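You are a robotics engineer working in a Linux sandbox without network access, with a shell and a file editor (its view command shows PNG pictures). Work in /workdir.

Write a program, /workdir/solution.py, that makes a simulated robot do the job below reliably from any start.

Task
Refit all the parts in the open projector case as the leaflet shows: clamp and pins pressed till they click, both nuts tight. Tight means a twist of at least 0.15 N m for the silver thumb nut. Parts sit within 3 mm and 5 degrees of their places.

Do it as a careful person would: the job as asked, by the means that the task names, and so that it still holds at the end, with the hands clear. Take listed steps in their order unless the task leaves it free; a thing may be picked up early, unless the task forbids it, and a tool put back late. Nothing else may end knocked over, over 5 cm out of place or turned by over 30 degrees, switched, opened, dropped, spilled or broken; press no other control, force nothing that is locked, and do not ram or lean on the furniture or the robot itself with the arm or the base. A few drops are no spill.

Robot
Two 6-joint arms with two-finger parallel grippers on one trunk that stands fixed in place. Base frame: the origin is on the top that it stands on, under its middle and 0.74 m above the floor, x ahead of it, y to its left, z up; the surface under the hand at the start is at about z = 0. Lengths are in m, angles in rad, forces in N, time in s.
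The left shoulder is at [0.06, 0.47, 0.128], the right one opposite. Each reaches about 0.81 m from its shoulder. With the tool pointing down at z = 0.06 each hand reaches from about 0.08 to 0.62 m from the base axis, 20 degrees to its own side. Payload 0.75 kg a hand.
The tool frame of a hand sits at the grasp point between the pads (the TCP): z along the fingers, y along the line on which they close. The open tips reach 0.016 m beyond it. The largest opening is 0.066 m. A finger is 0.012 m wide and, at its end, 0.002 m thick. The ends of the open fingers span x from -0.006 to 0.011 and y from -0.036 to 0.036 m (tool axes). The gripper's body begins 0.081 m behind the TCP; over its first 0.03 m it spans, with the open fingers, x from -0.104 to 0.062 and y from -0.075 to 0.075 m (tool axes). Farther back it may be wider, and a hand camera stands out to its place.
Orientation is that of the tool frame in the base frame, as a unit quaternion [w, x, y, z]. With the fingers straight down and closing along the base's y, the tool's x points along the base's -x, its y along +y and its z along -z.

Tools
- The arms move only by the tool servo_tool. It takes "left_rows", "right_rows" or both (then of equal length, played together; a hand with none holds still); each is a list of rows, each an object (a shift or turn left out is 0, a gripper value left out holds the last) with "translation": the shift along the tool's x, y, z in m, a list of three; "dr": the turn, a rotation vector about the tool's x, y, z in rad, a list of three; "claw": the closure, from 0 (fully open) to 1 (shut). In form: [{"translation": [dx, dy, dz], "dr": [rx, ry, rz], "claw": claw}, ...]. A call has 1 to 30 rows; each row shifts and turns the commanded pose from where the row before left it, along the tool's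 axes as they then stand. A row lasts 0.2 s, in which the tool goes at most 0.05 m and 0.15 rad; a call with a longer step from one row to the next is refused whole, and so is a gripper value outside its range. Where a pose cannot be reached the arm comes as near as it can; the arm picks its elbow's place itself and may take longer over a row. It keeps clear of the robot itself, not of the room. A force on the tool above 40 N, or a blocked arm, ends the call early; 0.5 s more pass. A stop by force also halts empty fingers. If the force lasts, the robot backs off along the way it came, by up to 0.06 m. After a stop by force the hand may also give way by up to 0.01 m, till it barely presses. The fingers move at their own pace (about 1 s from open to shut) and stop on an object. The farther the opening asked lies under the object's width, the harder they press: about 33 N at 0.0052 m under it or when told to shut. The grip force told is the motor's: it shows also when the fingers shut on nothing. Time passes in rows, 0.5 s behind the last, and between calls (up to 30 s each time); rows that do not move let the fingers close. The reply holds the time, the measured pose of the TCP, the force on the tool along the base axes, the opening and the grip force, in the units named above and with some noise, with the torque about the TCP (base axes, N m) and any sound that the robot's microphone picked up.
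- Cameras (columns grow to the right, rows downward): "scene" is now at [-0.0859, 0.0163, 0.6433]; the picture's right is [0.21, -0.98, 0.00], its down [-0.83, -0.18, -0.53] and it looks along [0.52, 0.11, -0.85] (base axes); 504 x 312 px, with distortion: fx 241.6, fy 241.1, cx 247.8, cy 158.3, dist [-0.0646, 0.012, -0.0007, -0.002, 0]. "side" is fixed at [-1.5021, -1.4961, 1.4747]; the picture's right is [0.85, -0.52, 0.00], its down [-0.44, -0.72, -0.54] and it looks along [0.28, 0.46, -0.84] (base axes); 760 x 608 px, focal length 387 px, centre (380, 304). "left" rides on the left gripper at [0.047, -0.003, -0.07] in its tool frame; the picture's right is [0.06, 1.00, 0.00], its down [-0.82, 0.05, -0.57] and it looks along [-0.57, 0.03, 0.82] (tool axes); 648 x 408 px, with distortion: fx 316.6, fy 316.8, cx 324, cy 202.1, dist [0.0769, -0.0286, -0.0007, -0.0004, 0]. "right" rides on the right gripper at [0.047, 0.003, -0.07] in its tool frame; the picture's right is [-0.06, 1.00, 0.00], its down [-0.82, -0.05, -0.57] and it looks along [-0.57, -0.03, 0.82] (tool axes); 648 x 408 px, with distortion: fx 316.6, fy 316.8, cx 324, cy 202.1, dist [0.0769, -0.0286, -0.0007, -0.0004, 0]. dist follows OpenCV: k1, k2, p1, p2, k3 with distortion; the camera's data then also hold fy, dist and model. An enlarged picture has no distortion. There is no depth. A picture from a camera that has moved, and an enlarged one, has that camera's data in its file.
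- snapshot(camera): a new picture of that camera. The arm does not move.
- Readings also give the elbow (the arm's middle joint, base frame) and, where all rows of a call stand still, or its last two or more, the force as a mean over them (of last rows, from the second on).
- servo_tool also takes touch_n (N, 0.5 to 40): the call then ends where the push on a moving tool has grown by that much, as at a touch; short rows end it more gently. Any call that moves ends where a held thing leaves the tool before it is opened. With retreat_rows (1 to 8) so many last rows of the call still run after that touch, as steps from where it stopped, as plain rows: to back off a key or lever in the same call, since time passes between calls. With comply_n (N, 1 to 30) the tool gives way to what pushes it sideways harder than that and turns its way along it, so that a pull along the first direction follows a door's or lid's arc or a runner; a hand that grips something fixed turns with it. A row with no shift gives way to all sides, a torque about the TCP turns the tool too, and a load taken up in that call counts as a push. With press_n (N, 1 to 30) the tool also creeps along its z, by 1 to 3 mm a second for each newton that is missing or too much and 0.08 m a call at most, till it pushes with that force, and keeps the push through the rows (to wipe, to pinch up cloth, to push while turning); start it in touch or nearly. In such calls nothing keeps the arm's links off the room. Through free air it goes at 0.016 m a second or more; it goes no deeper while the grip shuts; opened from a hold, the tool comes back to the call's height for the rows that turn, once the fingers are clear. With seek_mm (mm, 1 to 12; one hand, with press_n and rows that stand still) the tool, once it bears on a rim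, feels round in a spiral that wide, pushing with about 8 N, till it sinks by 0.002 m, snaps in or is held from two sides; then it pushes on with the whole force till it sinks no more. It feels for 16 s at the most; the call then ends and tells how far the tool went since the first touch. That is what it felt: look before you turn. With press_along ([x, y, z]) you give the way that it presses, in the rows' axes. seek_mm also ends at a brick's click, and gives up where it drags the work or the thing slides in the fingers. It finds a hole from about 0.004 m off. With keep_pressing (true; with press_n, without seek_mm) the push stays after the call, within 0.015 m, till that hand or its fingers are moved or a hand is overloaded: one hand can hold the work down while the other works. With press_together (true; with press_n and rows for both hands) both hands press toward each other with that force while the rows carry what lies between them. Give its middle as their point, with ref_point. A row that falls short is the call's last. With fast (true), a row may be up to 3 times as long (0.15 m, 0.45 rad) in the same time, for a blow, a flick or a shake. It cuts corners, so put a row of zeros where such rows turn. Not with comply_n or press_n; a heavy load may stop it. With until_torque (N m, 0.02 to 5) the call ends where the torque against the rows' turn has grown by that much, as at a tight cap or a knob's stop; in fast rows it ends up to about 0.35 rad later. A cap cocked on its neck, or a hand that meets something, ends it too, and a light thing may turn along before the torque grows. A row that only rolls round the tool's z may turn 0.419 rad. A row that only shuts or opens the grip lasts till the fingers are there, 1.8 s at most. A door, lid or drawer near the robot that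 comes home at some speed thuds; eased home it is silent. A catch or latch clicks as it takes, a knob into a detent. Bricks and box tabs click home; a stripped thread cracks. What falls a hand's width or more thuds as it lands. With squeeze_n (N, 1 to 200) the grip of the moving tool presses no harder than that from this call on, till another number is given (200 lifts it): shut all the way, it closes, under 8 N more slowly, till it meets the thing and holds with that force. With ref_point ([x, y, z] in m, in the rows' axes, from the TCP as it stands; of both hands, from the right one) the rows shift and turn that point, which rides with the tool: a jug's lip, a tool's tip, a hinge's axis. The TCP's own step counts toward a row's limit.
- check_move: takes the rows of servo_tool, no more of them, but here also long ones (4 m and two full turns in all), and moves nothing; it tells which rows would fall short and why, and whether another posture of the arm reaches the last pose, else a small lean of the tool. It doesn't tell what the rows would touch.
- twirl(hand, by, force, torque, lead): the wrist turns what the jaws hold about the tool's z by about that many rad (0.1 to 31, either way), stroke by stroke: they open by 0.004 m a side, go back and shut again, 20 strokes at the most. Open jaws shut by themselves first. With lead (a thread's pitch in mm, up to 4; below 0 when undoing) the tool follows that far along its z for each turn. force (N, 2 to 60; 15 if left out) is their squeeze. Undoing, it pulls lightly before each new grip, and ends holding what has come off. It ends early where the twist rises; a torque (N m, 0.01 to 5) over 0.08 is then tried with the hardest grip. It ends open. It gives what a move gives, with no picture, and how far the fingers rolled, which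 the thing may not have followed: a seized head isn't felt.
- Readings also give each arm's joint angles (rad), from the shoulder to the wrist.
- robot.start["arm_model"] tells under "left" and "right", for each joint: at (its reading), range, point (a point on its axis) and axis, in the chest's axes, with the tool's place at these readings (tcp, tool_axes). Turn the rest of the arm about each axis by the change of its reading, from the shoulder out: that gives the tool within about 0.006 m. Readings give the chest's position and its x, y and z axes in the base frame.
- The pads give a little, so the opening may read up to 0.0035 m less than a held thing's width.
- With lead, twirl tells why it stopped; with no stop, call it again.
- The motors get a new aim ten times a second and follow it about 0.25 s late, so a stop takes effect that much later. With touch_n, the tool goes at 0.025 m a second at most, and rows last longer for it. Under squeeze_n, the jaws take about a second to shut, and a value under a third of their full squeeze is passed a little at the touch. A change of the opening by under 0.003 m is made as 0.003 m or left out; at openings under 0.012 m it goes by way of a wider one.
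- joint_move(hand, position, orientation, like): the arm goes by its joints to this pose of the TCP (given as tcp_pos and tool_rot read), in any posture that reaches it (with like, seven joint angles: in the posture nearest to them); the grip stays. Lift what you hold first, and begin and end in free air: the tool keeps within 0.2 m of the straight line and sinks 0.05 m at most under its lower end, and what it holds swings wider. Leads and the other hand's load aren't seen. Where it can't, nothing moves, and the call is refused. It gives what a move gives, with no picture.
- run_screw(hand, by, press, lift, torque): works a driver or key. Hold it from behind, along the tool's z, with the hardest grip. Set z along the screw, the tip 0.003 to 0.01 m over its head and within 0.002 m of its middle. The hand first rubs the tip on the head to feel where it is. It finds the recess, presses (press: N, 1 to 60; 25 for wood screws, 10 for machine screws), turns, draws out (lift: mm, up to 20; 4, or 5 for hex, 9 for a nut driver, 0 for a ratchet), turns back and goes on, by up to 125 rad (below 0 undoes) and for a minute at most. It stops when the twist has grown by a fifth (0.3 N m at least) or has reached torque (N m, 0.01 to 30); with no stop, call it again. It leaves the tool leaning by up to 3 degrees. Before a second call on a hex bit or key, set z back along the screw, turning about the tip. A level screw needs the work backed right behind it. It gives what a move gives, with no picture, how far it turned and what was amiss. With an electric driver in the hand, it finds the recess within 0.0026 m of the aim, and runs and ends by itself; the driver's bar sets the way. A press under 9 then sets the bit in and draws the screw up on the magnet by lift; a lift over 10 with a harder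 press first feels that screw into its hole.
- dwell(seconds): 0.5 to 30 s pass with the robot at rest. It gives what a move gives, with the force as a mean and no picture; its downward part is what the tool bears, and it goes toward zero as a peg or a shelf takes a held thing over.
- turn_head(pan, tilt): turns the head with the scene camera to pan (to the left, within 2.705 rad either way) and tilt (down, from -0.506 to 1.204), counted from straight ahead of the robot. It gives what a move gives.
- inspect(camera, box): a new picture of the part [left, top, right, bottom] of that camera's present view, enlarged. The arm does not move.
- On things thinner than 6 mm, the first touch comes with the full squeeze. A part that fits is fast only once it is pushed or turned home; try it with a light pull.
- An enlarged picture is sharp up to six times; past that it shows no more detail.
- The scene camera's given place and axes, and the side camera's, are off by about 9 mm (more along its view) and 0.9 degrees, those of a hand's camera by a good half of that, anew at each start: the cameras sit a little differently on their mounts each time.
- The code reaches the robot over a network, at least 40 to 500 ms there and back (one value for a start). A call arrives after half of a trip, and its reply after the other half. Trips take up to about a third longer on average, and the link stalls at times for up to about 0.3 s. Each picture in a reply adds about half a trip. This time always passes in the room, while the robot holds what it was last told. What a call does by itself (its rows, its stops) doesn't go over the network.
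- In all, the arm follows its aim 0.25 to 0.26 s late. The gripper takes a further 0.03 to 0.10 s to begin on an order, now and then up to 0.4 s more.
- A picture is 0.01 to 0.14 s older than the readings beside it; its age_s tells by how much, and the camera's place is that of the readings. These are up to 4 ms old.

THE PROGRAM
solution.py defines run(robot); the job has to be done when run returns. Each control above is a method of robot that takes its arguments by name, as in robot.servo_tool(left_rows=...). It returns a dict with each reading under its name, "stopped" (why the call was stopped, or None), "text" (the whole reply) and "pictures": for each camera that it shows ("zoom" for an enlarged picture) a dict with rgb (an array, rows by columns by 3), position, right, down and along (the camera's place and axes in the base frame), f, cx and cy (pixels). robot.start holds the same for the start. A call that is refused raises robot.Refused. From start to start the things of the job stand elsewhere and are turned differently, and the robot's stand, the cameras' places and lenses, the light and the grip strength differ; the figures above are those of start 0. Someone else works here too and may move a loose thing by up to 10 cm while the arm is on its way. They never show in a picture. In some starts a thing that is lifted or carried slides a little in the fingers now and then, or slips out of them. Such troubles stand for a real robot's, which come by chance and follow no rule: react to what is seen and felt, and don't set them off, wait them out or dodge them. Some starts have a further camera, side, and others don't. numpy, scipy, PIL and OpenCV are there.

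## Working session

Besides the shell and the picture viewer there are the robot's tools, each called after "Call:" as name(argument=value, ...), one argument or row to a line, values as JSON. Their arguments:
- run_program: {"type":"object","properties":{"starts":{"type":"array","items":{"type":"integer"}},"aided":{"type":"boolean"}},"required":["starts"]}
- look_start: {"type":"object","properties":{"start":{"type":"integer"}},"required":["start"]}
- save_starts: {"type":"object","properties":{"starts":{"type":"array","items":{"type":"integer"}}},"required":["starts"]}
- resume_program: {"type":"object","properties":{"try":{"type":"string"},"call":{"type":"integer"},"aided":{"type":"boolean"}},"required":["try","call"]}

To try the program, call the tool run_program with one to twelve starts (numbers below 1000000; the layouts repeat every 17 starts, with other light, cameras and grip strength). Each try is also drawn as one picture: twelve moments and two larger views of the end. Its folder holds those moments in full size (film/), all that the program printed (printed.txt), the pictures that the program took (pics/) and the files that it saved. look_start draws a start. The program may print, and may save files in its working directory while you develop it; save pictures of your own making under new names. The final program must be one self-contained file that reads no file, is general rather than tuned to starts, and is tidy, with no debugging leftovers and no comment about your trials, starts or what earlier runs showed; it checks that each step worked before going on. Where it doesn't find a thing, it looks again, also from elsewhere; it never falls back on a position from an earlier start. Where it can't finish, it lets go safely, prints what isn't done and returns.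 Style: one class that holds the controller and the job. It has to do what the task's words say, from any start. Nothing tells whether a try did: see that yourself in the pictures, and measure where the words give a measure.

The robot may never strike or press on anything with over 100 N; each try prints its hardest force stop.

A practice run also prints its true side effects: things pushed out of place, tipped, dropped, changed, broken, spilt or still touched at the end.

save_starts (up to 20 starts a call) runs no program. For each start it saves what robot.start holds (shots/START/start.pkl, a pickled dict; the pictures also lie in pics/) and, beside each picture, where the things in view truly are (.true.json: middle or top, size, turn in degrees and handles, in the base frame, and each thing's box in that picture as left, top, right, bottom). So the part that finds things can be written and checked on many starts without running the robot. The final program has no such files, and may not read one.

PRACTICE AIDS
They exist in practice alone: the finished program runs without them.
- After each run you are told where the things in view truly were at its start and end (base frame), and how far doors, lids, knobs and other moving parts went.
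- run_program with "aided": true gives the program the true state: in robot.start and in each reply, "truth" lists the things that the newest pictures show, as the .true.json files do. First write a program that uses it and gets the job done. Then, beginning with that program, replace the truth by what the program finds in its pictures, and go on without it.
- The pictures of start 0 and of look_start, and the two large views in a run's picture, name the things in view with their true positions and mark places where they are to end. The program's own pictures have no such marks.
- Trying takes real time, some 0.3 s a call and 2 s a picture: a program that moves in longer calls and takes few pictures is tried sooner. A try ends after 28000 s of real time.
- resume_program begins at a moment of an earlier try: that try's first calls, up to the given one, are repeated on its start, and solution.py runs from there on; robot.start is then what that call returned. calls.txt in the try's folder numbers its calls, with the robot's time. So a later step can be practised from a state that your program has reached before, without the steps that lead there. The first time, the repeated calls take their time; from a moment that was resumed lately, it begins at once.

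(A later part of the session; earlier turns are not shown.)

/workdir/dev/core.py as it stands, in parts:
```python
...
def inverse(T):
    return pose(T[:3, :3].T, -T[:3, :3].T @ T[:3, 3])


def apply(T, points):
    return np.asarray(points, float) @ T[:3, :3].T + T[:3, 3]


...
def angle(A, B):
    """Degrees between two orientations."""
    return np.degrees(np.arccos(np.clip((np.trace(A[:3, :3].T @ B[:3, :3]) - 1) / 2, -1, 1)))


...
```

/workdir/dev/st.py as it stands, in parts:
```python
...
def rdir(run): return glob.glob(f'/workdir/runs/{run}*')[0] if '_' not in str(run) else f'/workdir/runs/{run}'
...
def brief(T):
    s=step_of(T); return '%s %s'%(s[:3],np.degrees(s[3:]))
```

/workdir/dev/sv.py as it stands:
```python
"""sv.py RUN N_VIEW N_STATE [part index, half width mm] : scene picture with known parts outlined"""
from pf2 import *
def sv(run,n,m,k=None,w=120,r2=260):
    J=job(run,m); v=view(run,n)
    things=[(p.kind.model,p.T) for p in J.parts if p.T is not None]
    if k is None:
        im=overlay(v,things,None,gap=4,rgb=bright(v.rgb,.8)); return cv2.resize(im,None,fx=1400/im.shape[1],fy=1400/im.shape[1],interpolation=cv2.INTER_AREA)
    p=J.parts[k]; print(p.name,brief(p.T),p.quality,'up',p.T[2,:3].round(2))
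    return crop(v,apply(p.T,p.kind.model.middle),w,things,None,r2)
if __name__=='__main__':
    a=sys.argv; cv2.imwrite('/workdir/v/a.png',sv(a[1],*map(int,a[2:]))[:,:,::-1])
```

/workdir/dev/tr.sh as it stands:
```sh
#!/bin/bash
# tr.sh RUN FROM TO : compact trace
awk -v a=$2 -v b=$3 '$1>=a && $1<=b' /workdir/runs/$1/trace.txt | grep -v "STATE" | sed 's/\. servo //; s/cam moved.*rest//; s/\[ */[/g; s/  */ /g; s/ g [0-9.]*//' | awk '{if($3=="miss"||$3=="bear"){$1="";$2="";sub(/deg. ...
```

View /workdir/v/a.png

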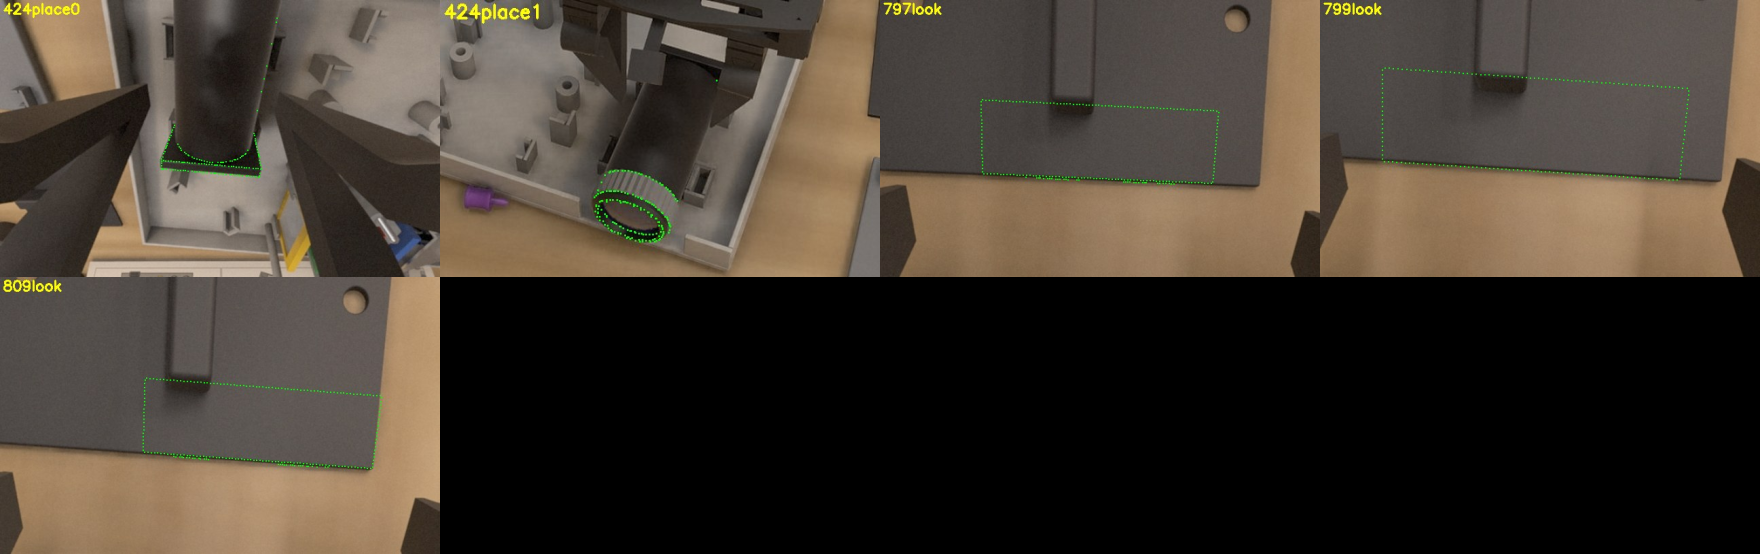

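```bash
cd /workdir/dev; export OMP_NUM_THREADS=1 OPENBLAS_NUM_THREADS=1; grep -h "PLACED" ../runs/020_start14/trace.txt | sed -n '7,16p' | cut -c1-70; python - <<'E'
from sv import *
for run,n,k in (('020_start14',425,6),('020_start14',470,6),('020_start14',521,6),('020_start13',None,9)):
    if n is None: n=int([l for l in open(rdir(run)+'/trace.txt') if 'PLACED fan False' in l][0].split()[0])+1
    J=job(run,n); p=J.parts[k]; P=J.case.T@p.place
    S=min(p.kind.symmetries,key=lambda S:angle(P@S,p.T)); D=inverse(J.case.T)
    print(run,n,(apply(D@p.T,p.kind.model.middle)-apply(D@P,p.kind.model.middle)).round(1),brief(inverse(P@S)@p.T))
E
./tr.sh 020_start14 425 428; ./tr.sh 020_start13 545 560 100;  ./tr.sh 020_start16 1262 1295 150
```

```text
424 623 PLACED lens barrel False [0.69, 3.32, 0.56]
469 674 PLACED lens barrel False [0.71, 2.94, 0.42]
520 734 PLACED lens barrel False [0.69, 3.17, 0.58]
560 779 PLACED lens barrel False [0.7, 3.13, 0.71]
604 830 PLACED lens barrel False [0.66, 3.24, 0.35]
641 872 PLACED lens barrel False [0.69, 3.1, 0.25]
683 919 PLACED lens barrel True [0.65, 0.3, 0.72]
728 975 PLACED mirror True [0.71, 0.43, 0.41]
793 1084 PLACED clamp True [0.71, 0.08, 0.65]
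020_start14 425 [ 0.1  1.5 -3. ] [ 0.3371  1.5688 -2.7937] [ 0.2144 -0.5215 -0.0031]
020_start14 470 [-0.   1.4 -2.6] [-0.0283  1.5816 -2.3051] [ 0.3025 -0.2461  0.1549]
020_start14 521 [ 0.6  1.5 -2.7] [ 0.1017  1.6374 -2.4888] [0.2762 0.0689 0.5052]
020_start13 555 [ 0.6  0.3 -3.2] [ 0.3587  0.5208 -3.1915] [0.5918 0.5505 0.7804]

425  PLAN lens barrel ('pick_up', 'left', 'cost 1.4', 'tilt 1', 'gap', 61.0) 1s
426  l 1 [311.5 79.5 85.9] F [0.1 -0.3 -2.9] gap 60.5
427  l 4 [312.1 81.5 100.3] F [1.2 -1.6 -3.8] gap 60.5
428  look lens barrel True 0.80 [-0.2 0.7 0.1] [0.9 0.3 -0. ]


545  l 2 [205.7 173.1 56.2] F [0.9 0.8 1.6] Mz -0.09 gap 48.8 |  miss [-0. 0. -0.4] 
546  l 2 [205.9 172.9 53.4] F [0.8 0.3 3.5] gap 48.8 |  miss [-0.1 0.3 -0.4] 
547  l 2 [205.7 173.2 51.5] F [2.2 -0.2 2.9] Mz -0.09 gap 48.8 |  miss [0.2 0.1 -1.3] 
548  l 2 [206. 173.2 51.4] F [2.2 0. 12.7] Mz -0.14 gap 48.8 |  miss [-0. 0.2 -3.1] 
549  l 2 [206. 173.1 51.4] F [1.9 0.1 15.5] Mz -0.09 gap 48.8 |  miss [0.1 0.4 -3.2] 
550  l 1 [206. 173.2 51.4] F [-0.7 -0.1 -0.3] gap 56.8
551  l 7 {'squeeze_n': 200} [205.2 173.3 89.9] F [-0.3 -0.3 -3.7] gap 56.8 |  miss [0.9 -0.1 3.4] 
552  case l [-0.3 0.1 -0.5] [-0. 0. 0.]
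554  PLACED fan False [0.7, 3.26, 1.12]
555  PLAN fan ('pick_up', 'left', 'cost 1.5', 'tilt 1', 'gap', 30.0) 2s
556  l 1 [205.7 172.4 91.8] F [0.9 -1.6 -2.6] gap 29.8
557  l 19 [206.6 152.7 114.1] F [1.6 -2.4 -2.3] gap 29.8
558  look fan True 0.86 [-0.6 2.8 0.1] [-0.6 -0.2 0.5]
559  l 5 [205.3 155.1 83.1] F [1. -0.2 2.5] gap 29.8 |  miss [-0.6 -1. -0.4] 
560  look fan True 0.85 [-0.3 -0.7 0.6] [0.3 0. -0.8]


1262  l 1 {'squeeze_n': 200} [461.1 271.6 90.7] F [4.4 -2.8 -1. ] Mz -0.12 gap 22.7
1263  l 1 [461. 271.4 90.7] F [4.6 -2.9 -0.2] Mz -0.10 gap 22.7
1264  l 1 [460.9 271.2 90.7] F [4.6 -2.9 0.5] gap 22.3
1265  l 1 [460.9 271. 90.7] F [0.4 -1. -0.6] gap 22.3
1266  l 1 [460.7 270.5 90.8] F [3.2 -2.1 -0.6] gap 22.1
1267  l 1 [460.6 270.2 90.8] F [0.1 -2.1 0.1] gap 21.8
1268  l 1 [460.5 270. 90.8] F [-0.1 -2.3 0.1] gap 21.6
1269  l 1 [460.5 270. 90.8] F [-0.5 -2.5 1.1] gap 21.4
1270  l 1 [460.4 269.8 90.8] F [-0.1 -2.1 -0.9] gap 21.4
1271  l 1 [460.4 269.5 90.8] F [1.7 -3.7 -0.2] gap 21.2
1272  l 1 [460.2 269.1 90.9] F [1.8 -3.7 1.3] Mz 0.12 gap 21.2
1273  l 1 [460.1 268.9 90.9] F [1.9 -2.6 -0.2] Mz 0.13 gap 21.0
1274  l 1 [460. 268.8 90.9] F [1.5 -3.6 -0.1] Mz 0.13 gap 21.0
1275  l 1 [459. 265.8 91.2] F [4.1 -6.5 -0.9] gap 12.6
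1276  l 1 [459.5 264.1 91.2] F [-1.1 0.1 -0.6] gap 0.0 stopped in row 1 (left hand): the held thing left the tool; the commanded pose is now the measu
1276  TROUBLE the left arm was stopped: stopped in row 1 (left hand): the held thing left the tool; the commanded pose is now the measured one
1277  l 8 [459. 263.7 133.1] F [1.5 -0.6 -2.6] gap 0.0 |  miss [-0. 0.9 3.1] 
1278  CASE MOVED [-2.3 -2. 0. ] [0. 0. 0.9]
1278  PLAN second nut ('pick_up', 'left', 'cost 1.3', 'tilt 0', 'gap', 39.4) 1s
1279  l 1 [458.8 263.5 135.1] F [1.1 -0.8 -3.2] gap 39.1
1280  . joint l [459.1 263.9 135.3] F [1.5 -1.1 1.5] gap 39.1
1281  l 22 [455.5 280.7 137.5] F [2.9 -1.5 -2.4] gap 39.1
1282  look second nut True 0.70 [-0.1 0.2 1.4] [-0.4 -0.6 0.8]
1283  l 5 [459.1 277. 112.5] F [0.8 0.1 3.1] gap 39.1 |  miss [-2. 2. -2.] 
1284  l 2 [457. 278.1 110.5] F [7.6 -3.7 -1.2] gap 39.1 |  miss [0.1 0.7 2. ] 
1285  look second nut True 0.69 [0. 0.1 -0.2] [1.1 0.9 -0.2]
1286  l 4 [458.5 279.5 97.2] F [1.4 -0.8 1.6] gap 39.1 |  miss [-0.7 -0.2 -1. ] 
1287  l 3 [457.7 279.5 88.6] F [-0.4 0.1 3.2] Mz -0.09 gap 39.1 |  miss [0.2 -0.1 -0.4] 
1288  l 1 [457.9 279.7 88.3] F [1.5 0.2 5.5] gap 23.1
1289  l 2 [457.9 279.7 88.3] F [0.9 -0.9 5.1] gap 23.1
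1290  l 7 [454.3 279.8 126.4] F [0.9 -1.8 -15.5] gap 23.5 |  miss [4.2 -0.4 16.8] 
1292  load 0.63 [-0.4 -0.2 1. ] [-1.2 -10. 0.2]
1293  l 28 [472.6 281. 167.4] F [-1.1 0.8 -0.7] gap 0.0 stopped in row 6 (left hand): the held thing left the tool; the commanded pose is now the meas
1293  TROUBLE the left arm was stopped: stopped in row 6 (left hand): the held thing left the tool; the commanded pose is now the measured one
1294  . joint l [472.6 281.1 167.4] F [-1.2 0.6 0. ] gap 0.0
1295  l 14 [295.6 438.2 301.5] F [4. -1.1 2.9] gap 0.0
1295  ARM left [-0.5 -0.3 0. 0.8 -0.1 3. ] [-3.6 0.7 -10.7] [0.4 -0.3 -0.3] [2.1 -2.1 1.2] [-0.1 0.3 0. 0. -0. -0. -0. 0.1 0. ]
1295  ARM right [-0.9 -0.2 0.2 0.9 2.8 0.9] [-2.2 -1.4 -7.6] [-0. -0.4 0.3] [11.4 -2.6 0.2] [-0.2 0. 0.6 0. 0. 0. 0.2 -0.1 -0. ]
```

```bash
cd /workdir/dev; export OMP_NUM_THREADS=1 OPENBLAS_NUM_THREADS=1; grep -h "CASE\|PLACED first nut\|PLACED cover" ../runs/020_start16/trace.txt | cut -c1-80; ./tr.sh 020_start16 1196 1261 120 | grep -v "l 14 \[\|'squeeze_n': 15" | sed "s/{'until_torque'/{/" | head -60
```

```text
1034 1337 PLACED cover True [0.69, 0.66, 0.13]
1167 1559 PLACED first nut True [0.67, 0.18, 0.15]
1278 1730 CASE MOVED [-2.3 -2.   0. ] [0.  0.  0.9]

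1196  l 2 [459.6 276.7 91.2] F [1.3 0.2 6.1] gap 23.3 |  miss [-0.3 -0.9 -1.4] 
1197  l 2 [459.6 276.7 91.1] F [0.5 0.5 9.3] gap 23.3 |  miss [-0.4 -1. -3.1] 
1198  l 2 [459.6 276.7 91.1] F [-0.7 1.1 9.4] gap 23.3 |  miss [-0.6 -1.2 -3.2] 
1199  l 1 [459.4 276. 87.9] F [1.7 -0.9 2.8] gap 33.4
1200  l 9 [458.1 276.4 85.8] F [-4. 2.3 -1.1] gap 33.4
1201  case l [-0.7 -0.1 0. ] [-0. -0. -0.3]
1202  l 2 [460.2 275.5 89.8] F [2.2 -1.2 -2. ] gap 33.4 |  miss [-0.2 0.1 -0.3] 
1203  l 1 [460.6 275.2 90. ] F [-0.6 0. -1.3] gap 33.4
1205  l 1 [459.9 275.4 90.2] F [-1. 0. 0.2] gap 24.1 |  bear 0.5 [0. 0. 0.]
1206  l 27 {: 0.1} [459.9 275.3 89.6] F [3.8 -2.6 1.3] Mz 0.02 gap 24.1
1207  l 1 [459.8 275.2 89.6] F [1.1 -0.7 -1.1] gap 33.2
1209  case l [-0.3 -0.1 0.1] [0.1 -0.1 -0.2]
1210  l 1 [459.7 275.7 88.7] F [4.8 -1.5 1.4] gap 33.2 |  miss [0.3 -0.4 1. ] 
1211  l 1 [459.7 275.7 88.7] F [-1. 0.6 -2. ] gap 33.2
1213  l 27 {: 0.1} [459.7 275.4 88.3] F [-1.7 0.7 0. ] Mz 0.04 gap 23.9
1214  l 1 [459.6 275.3 88.4] F [-1. 1. -2.4] gap 33.8
1216  case l [-0.2 0.2 0. ] [0.1 0. -0. ]
1217  l 1 [460.1 275.4 89.8] F [-3.2 1.7 -2.7] gap 33.8 |  miss [0. 0.1 -0.1] 
1218  l 1 [460.2 275.4 90. ] F [1.5 -1. -0.3] gap 33.8
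1220  l 27 {: 0.1} [460.2 275.5 89.6] F [0. 0.3 0.3] Mz 0.02 gap 23.5
1221  l 1 [460.2 275.4 89.7] F [-2.5 0.1 -1.6] gap 33.6
1223  case l [-0.5 -0.1 0.2] [-0. -0. -0.2]
1224  l 1 [459.4 274.7 89.1] F [3.4 -2.4 0.4] gap 33.6 |  miss [0.7 0.9 0.5] 
1225  l 1 [459.4 275.1 89.1] F [3.1 -1.8 1.5] gap 33.6 |  miss [0.7 0.4 0. ] 
1226  l 1 [460.9 275.7 89.1] F [4.1 -1.8 1.9] gap 33.6 |  miss [-1. -0.3 0. ] 
1227  l 1 [458.4 276.1 87.1] F [1.2 0.6 -0.8] gap 33.6 |  miss [1.7 -0.5 2. ] 
1228  l 1 [460.1 276.9 89.1] F [-5.9 1.8 0.3] gap 33.6 |  miss [-0. -1.4 -2. ] 
1229  l 1 [460.4 276.7 88.8] F [-2.9 1.8 -2. ] gap 33.6
1231  l 27 {: 0.1} [460. 275.3 88.4] F [0.8 -0.6 1. ] Mz 0.07 gap 23.9
1232  l 1 [460.1 275.4 88.5] F [0.4 0. -0.3] gap 34.0
1234  case l [-0. 0. 0.1] [-0. 0. -0.1]
1235  l 1 [461.2 275.5 89. ] F [0.5 -0.7 -2.1] gap 34.0 |  miss [-1.1 -0.3 0.5] 
1236  l 1 [460.4 274.5 89.1] F [2.7 -2.2 -1.1] gap 34.0 |  miss [-0.3 0.9 -0.1] 
1237  l 1 [460.4 274.6 89.2] F [4.7 -2.8 -0.3] gap 34.0 |  miss [-0.2 0.8 -0.1] 
1238  l 1 [461.3 274.2 89.3] F [2.9 -1.4 0.4] gap 34.0
1240  l 27 {: 0.1} [460.7 275.5 88.7] F [-0.3 1.7 -0.2] Mz 0.00 gap 24.4
1241  l 1 [460.7 275.4 88.8] F [-3.1 0.2 -1.7] gap 33.4
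1243  case l [-0.1 -0. -0.1] [-0. -0. -0.1]
1244  l 1 [459.9 276.1 88.6] F [6.4 -3.2 -0.4] gap 33.4 |  miss [0.2 -0.7 0.8] 
1245  l 1 [460.4 275.8 88.6] F [3.3 -2.7 0.2] gap 33.4
1247  l 28 {: 0.1} [459.7 275.6 88.5] F [-4.6 2.5 -2.2] Mz 0.01 gap 23.7
1248  l 1 [459.8 275.8 88.6] F [1.3 -0.3 0.2] gap 33.6
1250  case l [-0.4 -0.3 0.2] [-0. 0. -0.2]
1251  l 1 [460.4 275.3 89.9] F [-2.7 1.2 -1.6] gap 33.6 |  miss [-0.6 0.2 -0.2] 
1252  l 1 [460.5 275.3 90.1] F [2.2 -1.1 -0.3] gap 33.6
1254  l 27 {: 0.1} [460.5 275.2 89.9] F [0.7 0.1 0. ] Mz 0.09 gap 23.5
1255  l 1 [460.5 275.1 90. ] F [-0.8 -0.1 -0.6] gap 33.6
1257  case l [-0.2 0.1 0.1] [0. 0. -0.1]
1258  l 1 [460.8 275.3 90.4] F [6.9 -2.4 0.4] gap 33.6 |  miss [-0.7 0. -0.8] 
1259  l 1 [460.7 275.2 90.4] F [1.4 -0.2 -1. ] gap 33.6
1261  l 27 {: 0.1} [460.9 271.5 90.7] F [4.5 -4. -0.8] Mz -0.08 gap 23.3 stopped in row 4 (left hand): the
```

```bash
cd /workdir/dev; wc -l geom.py vision.py kin.py scenery.py parts.py detect.py job1.py job2.py job3.py job4.py; cat job1.py
```

```text
   156 geom.py
   358 vision.py
   121 kin.py
   203 scenery.py
   128 parts.py
   110 detect.py
   303 job1.py
   298 job2.py
   170 job3.py
   413 job4.py
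  2260 total
from detect import *
from kin import *


# ---------------------------------------------------------------- the controller and the job

DOWN = np.diag([-1.0, 1, -1, 1])
OPEN, HOVER = 66.0, 55.0
FRICTION = np.radians([0.19, 0.76, 0.36, 0.17, 0.1, 0.1])
SAG = np.radians([0, 0.65, 0.3, 0, 0, 0])
STIFFNESS = np.array([43, 265, 227, 10.4, 37, 10.4])
NO_POINTS = np.zeros((0, 3))


class Trouble(Exception):
    """A step did not work. The job looks again and goes on from what it then finds."""


def camera_of(picture):
    u, _, v = np.linalg.svd(np.array([picture['right'], picture['down'], picture['along']]).T)
    return pose(u @ v, np.array(picture['position']) * 1000)


def tool_of(reading, hand):
    rotation = Rotation.from_quat(np.roll(reading[f'{hand}_tool_rot'], -1)).as_matrix()
    return pose(rotation, np.array(reading[f'{hand}_tcp_pos']) * 1000)


def thing_of(shape, T=None, spacing=5.0):
    model = build(shape)
    return Thing(model=model, cloud=cloud_of(model, spacing), solid=solid_of(shape), T=T)


def levelled(T, height):
    return shift(*T[:2, 3], height) @ turn('z', np.degrees(np.arctan2(T[1, 0], T[0, 0])))


def within(points, corners, margin):
    """The points that lie near the upright box around some corners."""
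    low, high = corners.min(0) - margin, corners.max(0) + margin
    for axis in (2, 1, 0):
        points = points[(points[:, axis] > low[axis]) & (points[:, axis] < high[axis])]
    return points


def paced(length, pace):
    """How far along a way each row ends: starting gently, at most `pace` a row, and ending more gently still."""
    ends, step = [length], min(2.0, pace / 3)
    while ends[-1] - step > 0.3 * step:
        ends.append(ends[-1] - step)
        step = min(pace, step + max(1.5, 0.45 * step), 6 + 0.5 * ends[-1])
    return np.array(ends[::-1])


class Refitter:
    """Refits the projector's parts. Lengths are in mm, and all poses in the base frame unless said otherwise."""

    def __init__(self, robot):
        self.robot, self.random = robot, np.random.default_rng(1)
        self.parts = catalogue()
        self.case, self.leaflet = thing_of(case_shape()), thing_of(leaflet_shape(), spacing=12)
        self.rack, self.mat = thing_of(rack_shape()), thing_of(mat_shape())
        self.finger, self.palm = thing_of(finger_shape(), spacing=3), thing_of(palm_shape(), spacing=10)
        self.palm.box = np.array(list(itertools.product((-104, 64), (-75, 75), (-225, 17))))
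        self.other_finger = build(mirrored(finger_shape(), 'y')[len(finger_shape()):])
        self.arms = [self.new_arm(hand) for hand in ('left', 'right')]
        self.fixtures = [thing_of(pole_shape(), np.eye(4), 12)] + [arm.foot for arm in self.arms]
        self.walls, self.strange, self.phantoms, self.heard = [], NO_POINTS, [], ''
        self.scene, self.overview, self.casts = None, None, dict.fromkeys(('scene', 'left', 'right'), 1.0)
        self.note(robot.start)

    def new_arm(self, hand):
        start = self.robot.start
        arm = Thing(**vars(arm_of(start['arm_model'][hand], np.array(start['chest position']))))
        arm.hand, arm.command = hand, tool_of(start, hand)
        arm.mount = inverse(arm.command) @ camera_of(start['pictures'][hand])
        arm.errors, arm.covariance, arm.sightings = np.zeros(len(ERRORS)), np.diag(ERRORS ** 2), []
        arm.limbs = [thing_of(shape, spacing=14) for shape in link_shapes(arm)]
        arm.foot = thing_of(foot_shape(), shift(*arm.shoulder[:2], 0), 8)
        arm.sag, arm.friction, arm.sense, arm.adrift = SAG.copy(), FRICTION.copy(), np.zeros(6), True
        arm.part, arm.hold, arm.reversals = None, None, np.zeros(6)
        return arm

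    def other(self, arm):
        return self.arms[arm is self.arms[0]]

    def call(self, control, **arguments):
        reply = getattr(self.robot, control)(**arguments)
        self.heard += str(reply.get('heard', ''))
        if 'time_s' in reply:
            self.note(reply)
        return reply

    def note(self, reading):
        for arm in self.arms:
            angles = np.array(reading[f'{arm.hand}_joint angles'])[arm.used]
            finer = joints_for(arm, tool_of(reading, arm.hand), angles)
            arm.q = angles if finer is None or np.abs(finer - angles).max() > 0.02 else finer
            arm.gap = reading[f'{arm.hand}_finger_gap'] * 1000
            if arm.part:
                arm.part.T = tool_at(arm, arm.q) @ arm.hold

    # ------------------------------------------------------------ looking

    def snap(self, camera, T, points=None):
        """A picture from a camera that stands at T, enlarged around the points if there are any."""
        lens = self.robot.start['pictures'][camera]
        size = np.array(lens['rgb'].shape[1::-1])
        low, high = np.zeros(2), size
        if points is not None:
            p = apply(inverse(T), points)
            p = np.clip(p[:, :2] / np.maximum(p[:, 2:], 1), -1.4, 1.4)
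            squared = (p ** 2).sum(1, keepdims=True)
            k1, k2 = lens.get('dist', (0, 0))[:2]
            uv = p * (1 + k1 * squared + k2 * squared ** 2) * lens['f'] + (lens['cx'], lens['cy'])
            share = np.clip(((np.ptp(uv, axis=0) + 16) / size).max(), 1 / 6 if camera == 'scene' else 0.4, 1)
            low = np.clip((uv.min(0) + uv.max(0) - size * share) / 2, 0, size * (1 - share))
            high = low + size * share
        picture = self.call('inspect', camera=camera, box=[int(v) for v in (*low, *high)])['pictures']['zoom']
        centre = (picture['cx'] - 0.5, picture['cy'] - 0.5)
        view = make_view(picture['rgb'], picture['f'], centre, T, self.casts[camera])
        self.casts[camera] = view.cast
        return view

    def hand_view(self, arm, points=None):
        view = self.snap(arm.hand, tool_at(arm, arm.q) @ mount_of(arm), points)
        view.arm = arm
        return view

    def scene_view(self, points):
        return self.snap('scene', self.scene, points)

    def whole_view(self):
        """A sharp picture of all that the scene camera sees."""
        height, width = self.robot.start['pictures']['scene']['rgb'].shape[:2]
        boxes = [(0, 0, width, height)] + [(i * width // 4, j * height // 4, (i + 1) * width // 4, (j + 1) * height // 4)
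                                           for j in range(4) for i in range(4)]
        whole, *tiles = [self.call('inspect', camera='scene', box=list(b))['pictures']['zoom'] for b in boxes]
        view = make_view(*mosaic(whole, tiles), camera_of(whole) if self.scene is None else self.scene)
        self.casts['scene'] = view.cast
        return view

    def fingers(self, T, gap):
        return [(self.finger.model, T @ shift(0, gap / 2, 0)), (self.other_finger, T @ shift(0, -gap / 2, 0))]

    def limbs(self, arm, q):
        """An arm's limbs and palm with their poses."""
        frames = [nudge(arm.errors[12:18]) @ T for T in links(arm, true_joints(arm, q))]
        return list(zip(arm.limbs, frames)) + [(self.palm, frames[5])]

    def drawing(self, view, without=()):
        """All known things that may hide something in a view."""
        things = [self.case, self.leaflet, *self.fixtures]
        shown = [(thing.model, thing.T) for thing in things if thing.T is not None and thing not in without]
        shown += [(part.kind.model, part.T) for part in self.parts if part.T is not None and part not in without]
        for arm in self.arms:
            shown += self.fingers(tool_at(arm, arm.q), arm.gap)
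            if view.arm is not arm:
                shown += [(limb.model, T) for limb, T in self.limbs(arm, arm.q)]
        return render(view, shown)

    def wanted(self, view, under):
        """Where a view shows something on the table that is not known yet."""
        mats = [(mat.model, mat.T) for mat in (self.rack, self.mat) if mat.T is not None]
        return unexplained(view, render(view, mats, under)) & self.on_table(ground_of(view), -25)

    def on_table(self, points, margin=0):
        inside = (points[..., 0] > -60) & (np.linalg.norm(points, axis=-1) < 1000) & (points[..., 1] > -620)
        for normal, offset in self.walls:
            inside &= points @ normal < offset - margin
        return inside

    def support(self, point):
        """The height of the flat surface under a point."""
        for thing in (self.case, self.mat, self.rack):
            if thing.T is not None and (np.abs(apply(inverse(thing.T), point)) < thing.model.corners.max(0))[:2].all():
                return FLOOR
        return 0.0

    # ------------------------------------------------------------ taking stock

    def survey(self):
        """Finds the case, the walls, the parts and whatever else stands in the way."""
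        for pan, tilt in ((0.2, 0.95), (0.45, 0.9), (-0.1, 0.9)):
            self.call('turn_head', pan=pan, tilt=tilt)
            view = self.whole_view()
            if self.take_stock(view):
                return
        raise Trouble('the case is not to be seen')

    def take_stock(self, view):
        under = self.drawing(view)
        found = find_board(view, self.case.model, FLOOR, self.wanted(view, under), under)
        if not found or found[0].quality < 0.4:
            return False
        seen = judge(view, self.case.model, found[0].T, spread((10, 10, 15), 1.5), under, (12, 8, 5, 3)).T
        self.case.T = levelled(seen, FLOOR)
        self.scene = view.T = self.case.T @ inverse(seen) @ view.T
        self.overview, self.walls = view, walls_in(view)
        under = self.drawing(view)
        found = find_board(view, self.leaflet.model, 0, unexplained(view, under), under, facing=50)
        self.leaflet.T = next((f.T for f in sorted(found, key=lambda f: -f.quality * f.share) if f.quality > 0.3), None)
        self.find_parts(view, [part for part in self.parts if part.kind.entry > 20], 0)
        self.find_mats(view)
        for part in self.parts:
            part.T = None
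        for effort in (0, 1):
            self.find_parts(view, self.parts, effort)
        self.mark_strange(view)
        return True

    def find_mats(self, view):
        """Finds the rack by the plates that stand in it, and the flat mat."""
        under, guesses = self.drawing(view), []
        for part in [part for part in self.parts if part.T is not None][:3]:
            guesses += [levelled(part.T, FLOOR) @ turn('z', yaw) @ shift(x, y, 0)
                        for yaw in (0, 180) for x in (-66, -22, 22, 66) for y in (44.5, -41.3)]
        guesses.sort(key=lambda T: -colour_match(view, self.rack.model, T, under)[0])
        found = best_fits(view, self.rack.model, [(0, T) for T in guesses], under, 4, (4, 4, 2), (0.5, 0.5, 3))
        if found and found[0].quality > 0.2:
            self.rack.T = levelled(found[0].T, FLOOR)
        found = find_board(view, self.mat.model, FLOOR, self.wanted(view, under), under)
        if found and found[0].quality > 0.3:
            self.mat.T = levelled(fit([view], self.mat.model, found[0].T, spread((5, 5, 0.3), (0.1, 0.1, 1)), (5, 3),
                                      [under], levelled(found[0].T, FLOOR)).T, FLOOR)

    def find_parts(self, view, parts, effort):
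        """Looks in a view for those of the parts whose place is not known: with effort 0 as they usually lie,
        with 1 also leaning, with 2 also fallen over, with 3 in any posture."""
        parts = [part for part in parts if part.T is None]
        if not parts:
            return
        under = self.drawing(view)
        wanted, offers = self.wanted(view, under) & (ground_of(view)[..., 1] > -470), []
        for kind in dict.fromkeys(part.kind for part in parts):
            rests = kind.rests if effort == 2 else kind.rests[:1]
            if effort and not kind.round:
                rests = rests + [leaning(kind.model, rest, axis, degrees) for rest in rests[:2] for axis in 'xy'
                                 for degrees in (-14, 14)]
            if effort == 3:
                rests = [leaning(kind.model, pose(R), 'x', 0) for R in Rotation.random(80, self.random).as_matrix()]
            tries = search(view, kind.model, turned_rests(kind.model, rests, kind.symmetries),
                           spots_of(view, wanted, kind.cue, 24), 24, kind.grain)
            tries = [(score, self.raised(view, kind, T)) for score, T in tries]
            for found in best_fits(view, kind.model, tries, under, 12, 5, 7):
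                if found.quality > 0.25 and covered(view, wanted, kind.model, found.T) > 0.25 * found.share:
                    offers.append((kind, found))
        offers.sort(key=lambda offer: -offer[1].quality * offer[1].count ** 0.3)
        for kind, found in offers:
            part = next((part for part in parts if part.kind is kind and part.T is None), None)
            if part and self.possible(kind, found.T):
                found = judge(view, kind.model, found.T, spread(2, 3), under, (4, 3))
                if found.quality > (0.36 if effort else 0.48) and found.share > 0.3:
                    found = self.rested(view, kind, found, under)
                    part.T, part.quality = found.T, found.quality
                    under = render(view, [(kind.model, part.T)], under)

    def raised(self, view, kind, T):
        """A pose on the table, moved toward the camera till it rests on what lies there."""
        middle = apply(T, kind.model.middle)
        return shift(*(view.T[:3, 3] - middle) * self.support(middle) / (view.T[2, 3] - middle[2])) @ T

    def possible(self, kind, T):
        """Whether a part may lie so: not within another thing, nor where it was twice looked for in vain."""
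        middle = apply(T, kind.model.middle)
        if sum(other is kind and np.linalg.norm(middle - place) < 10 for other, place in self.phantoms) > 1:
            return False
        cloud = apply(T, kind.cloud)
        return self.on_table(middle) and -16 < cloud[:, 2].min() < 75 and all(
            distance(part.kind.solid, apply(inverse(part.T), cloud), 1) > -4
            and distance(kind.solid, apply(inverse(T) @ part.T, part.kind.cloud), 1) > -4
            for part in self.parts if part.T is not None)

    def rested(self, view, kind, found, under):
        """A fit, made again with the part flat on its support if the view allows that."""
        middle = apply(found.T, kind.model.middle)
        for rest in kind.rests:
            ups = [S[:3, :3] @ rest[2, :3] for S in kind.symmetries]
            up = found.T[:3, :3] @ max(ups, key=lambda u: found.T[2, :3] @ u)
            if up[2] > 0.975:
                sideways = up @ found.T[:3, 2] if kind.round else 0
                up = up if not kind.round or abs(sideways) > 0.9 else \
                    unit(Z + (sideways - found.T[2, 2]) * found.T[:3, 2])
                T = shift(*middle) @ pose(rotation_of(np.cross(up, Z))) @ shift(*-middle) @ found.T
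                drop = apply(T, kind.model.corners)[:, 2].min() - self.support(middle)
                T = shift(*(middle - view.T[:3, 3]) * drop / (view.T[2, 3] - middle[2])) @ T
                flat = judge(view, kind.model, T, upright_spread(T, (2, 2, 0.3), (0.4, 0.4, 3), kind.model.middle),
                             under, (4, 3))
                if abs(drop) < 0.03 * np.linalg.norm(middle - view.T[:3, 3]) and flat.quality > 0.93 * found.quality:
                    return flat
        return found

    def mark_strange(self, view):
        """Takes all that is not known on the table to be as high as the view allows."""
        wanted = cv2.morphologyEx(self.wanted(view, self.drawing(view)).astype(np.uint8), cv2.MORPH_OPEN, np.ones((5, 5)))
        ground = ground_of(view)
        points, columns = [NO_POINTS], thinned(ground[(wanted > 0) & self.on_table(ground, 25)], 8)
        columns = columns[np.array([not self.support(point) for point in columns], bool)]
        for height in range(0, 130, 8):
            u, v = np.clip(pixels(view, columns + (0, 0, height)) / 4, 0, np.array(wanted.shape[::-1]) - 1).astype(int).T
            columns = columns[wanted[v, u] > 0]
            points.append(columns + (0, 0, height))
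        self.strange = np.concatenate(points)
```

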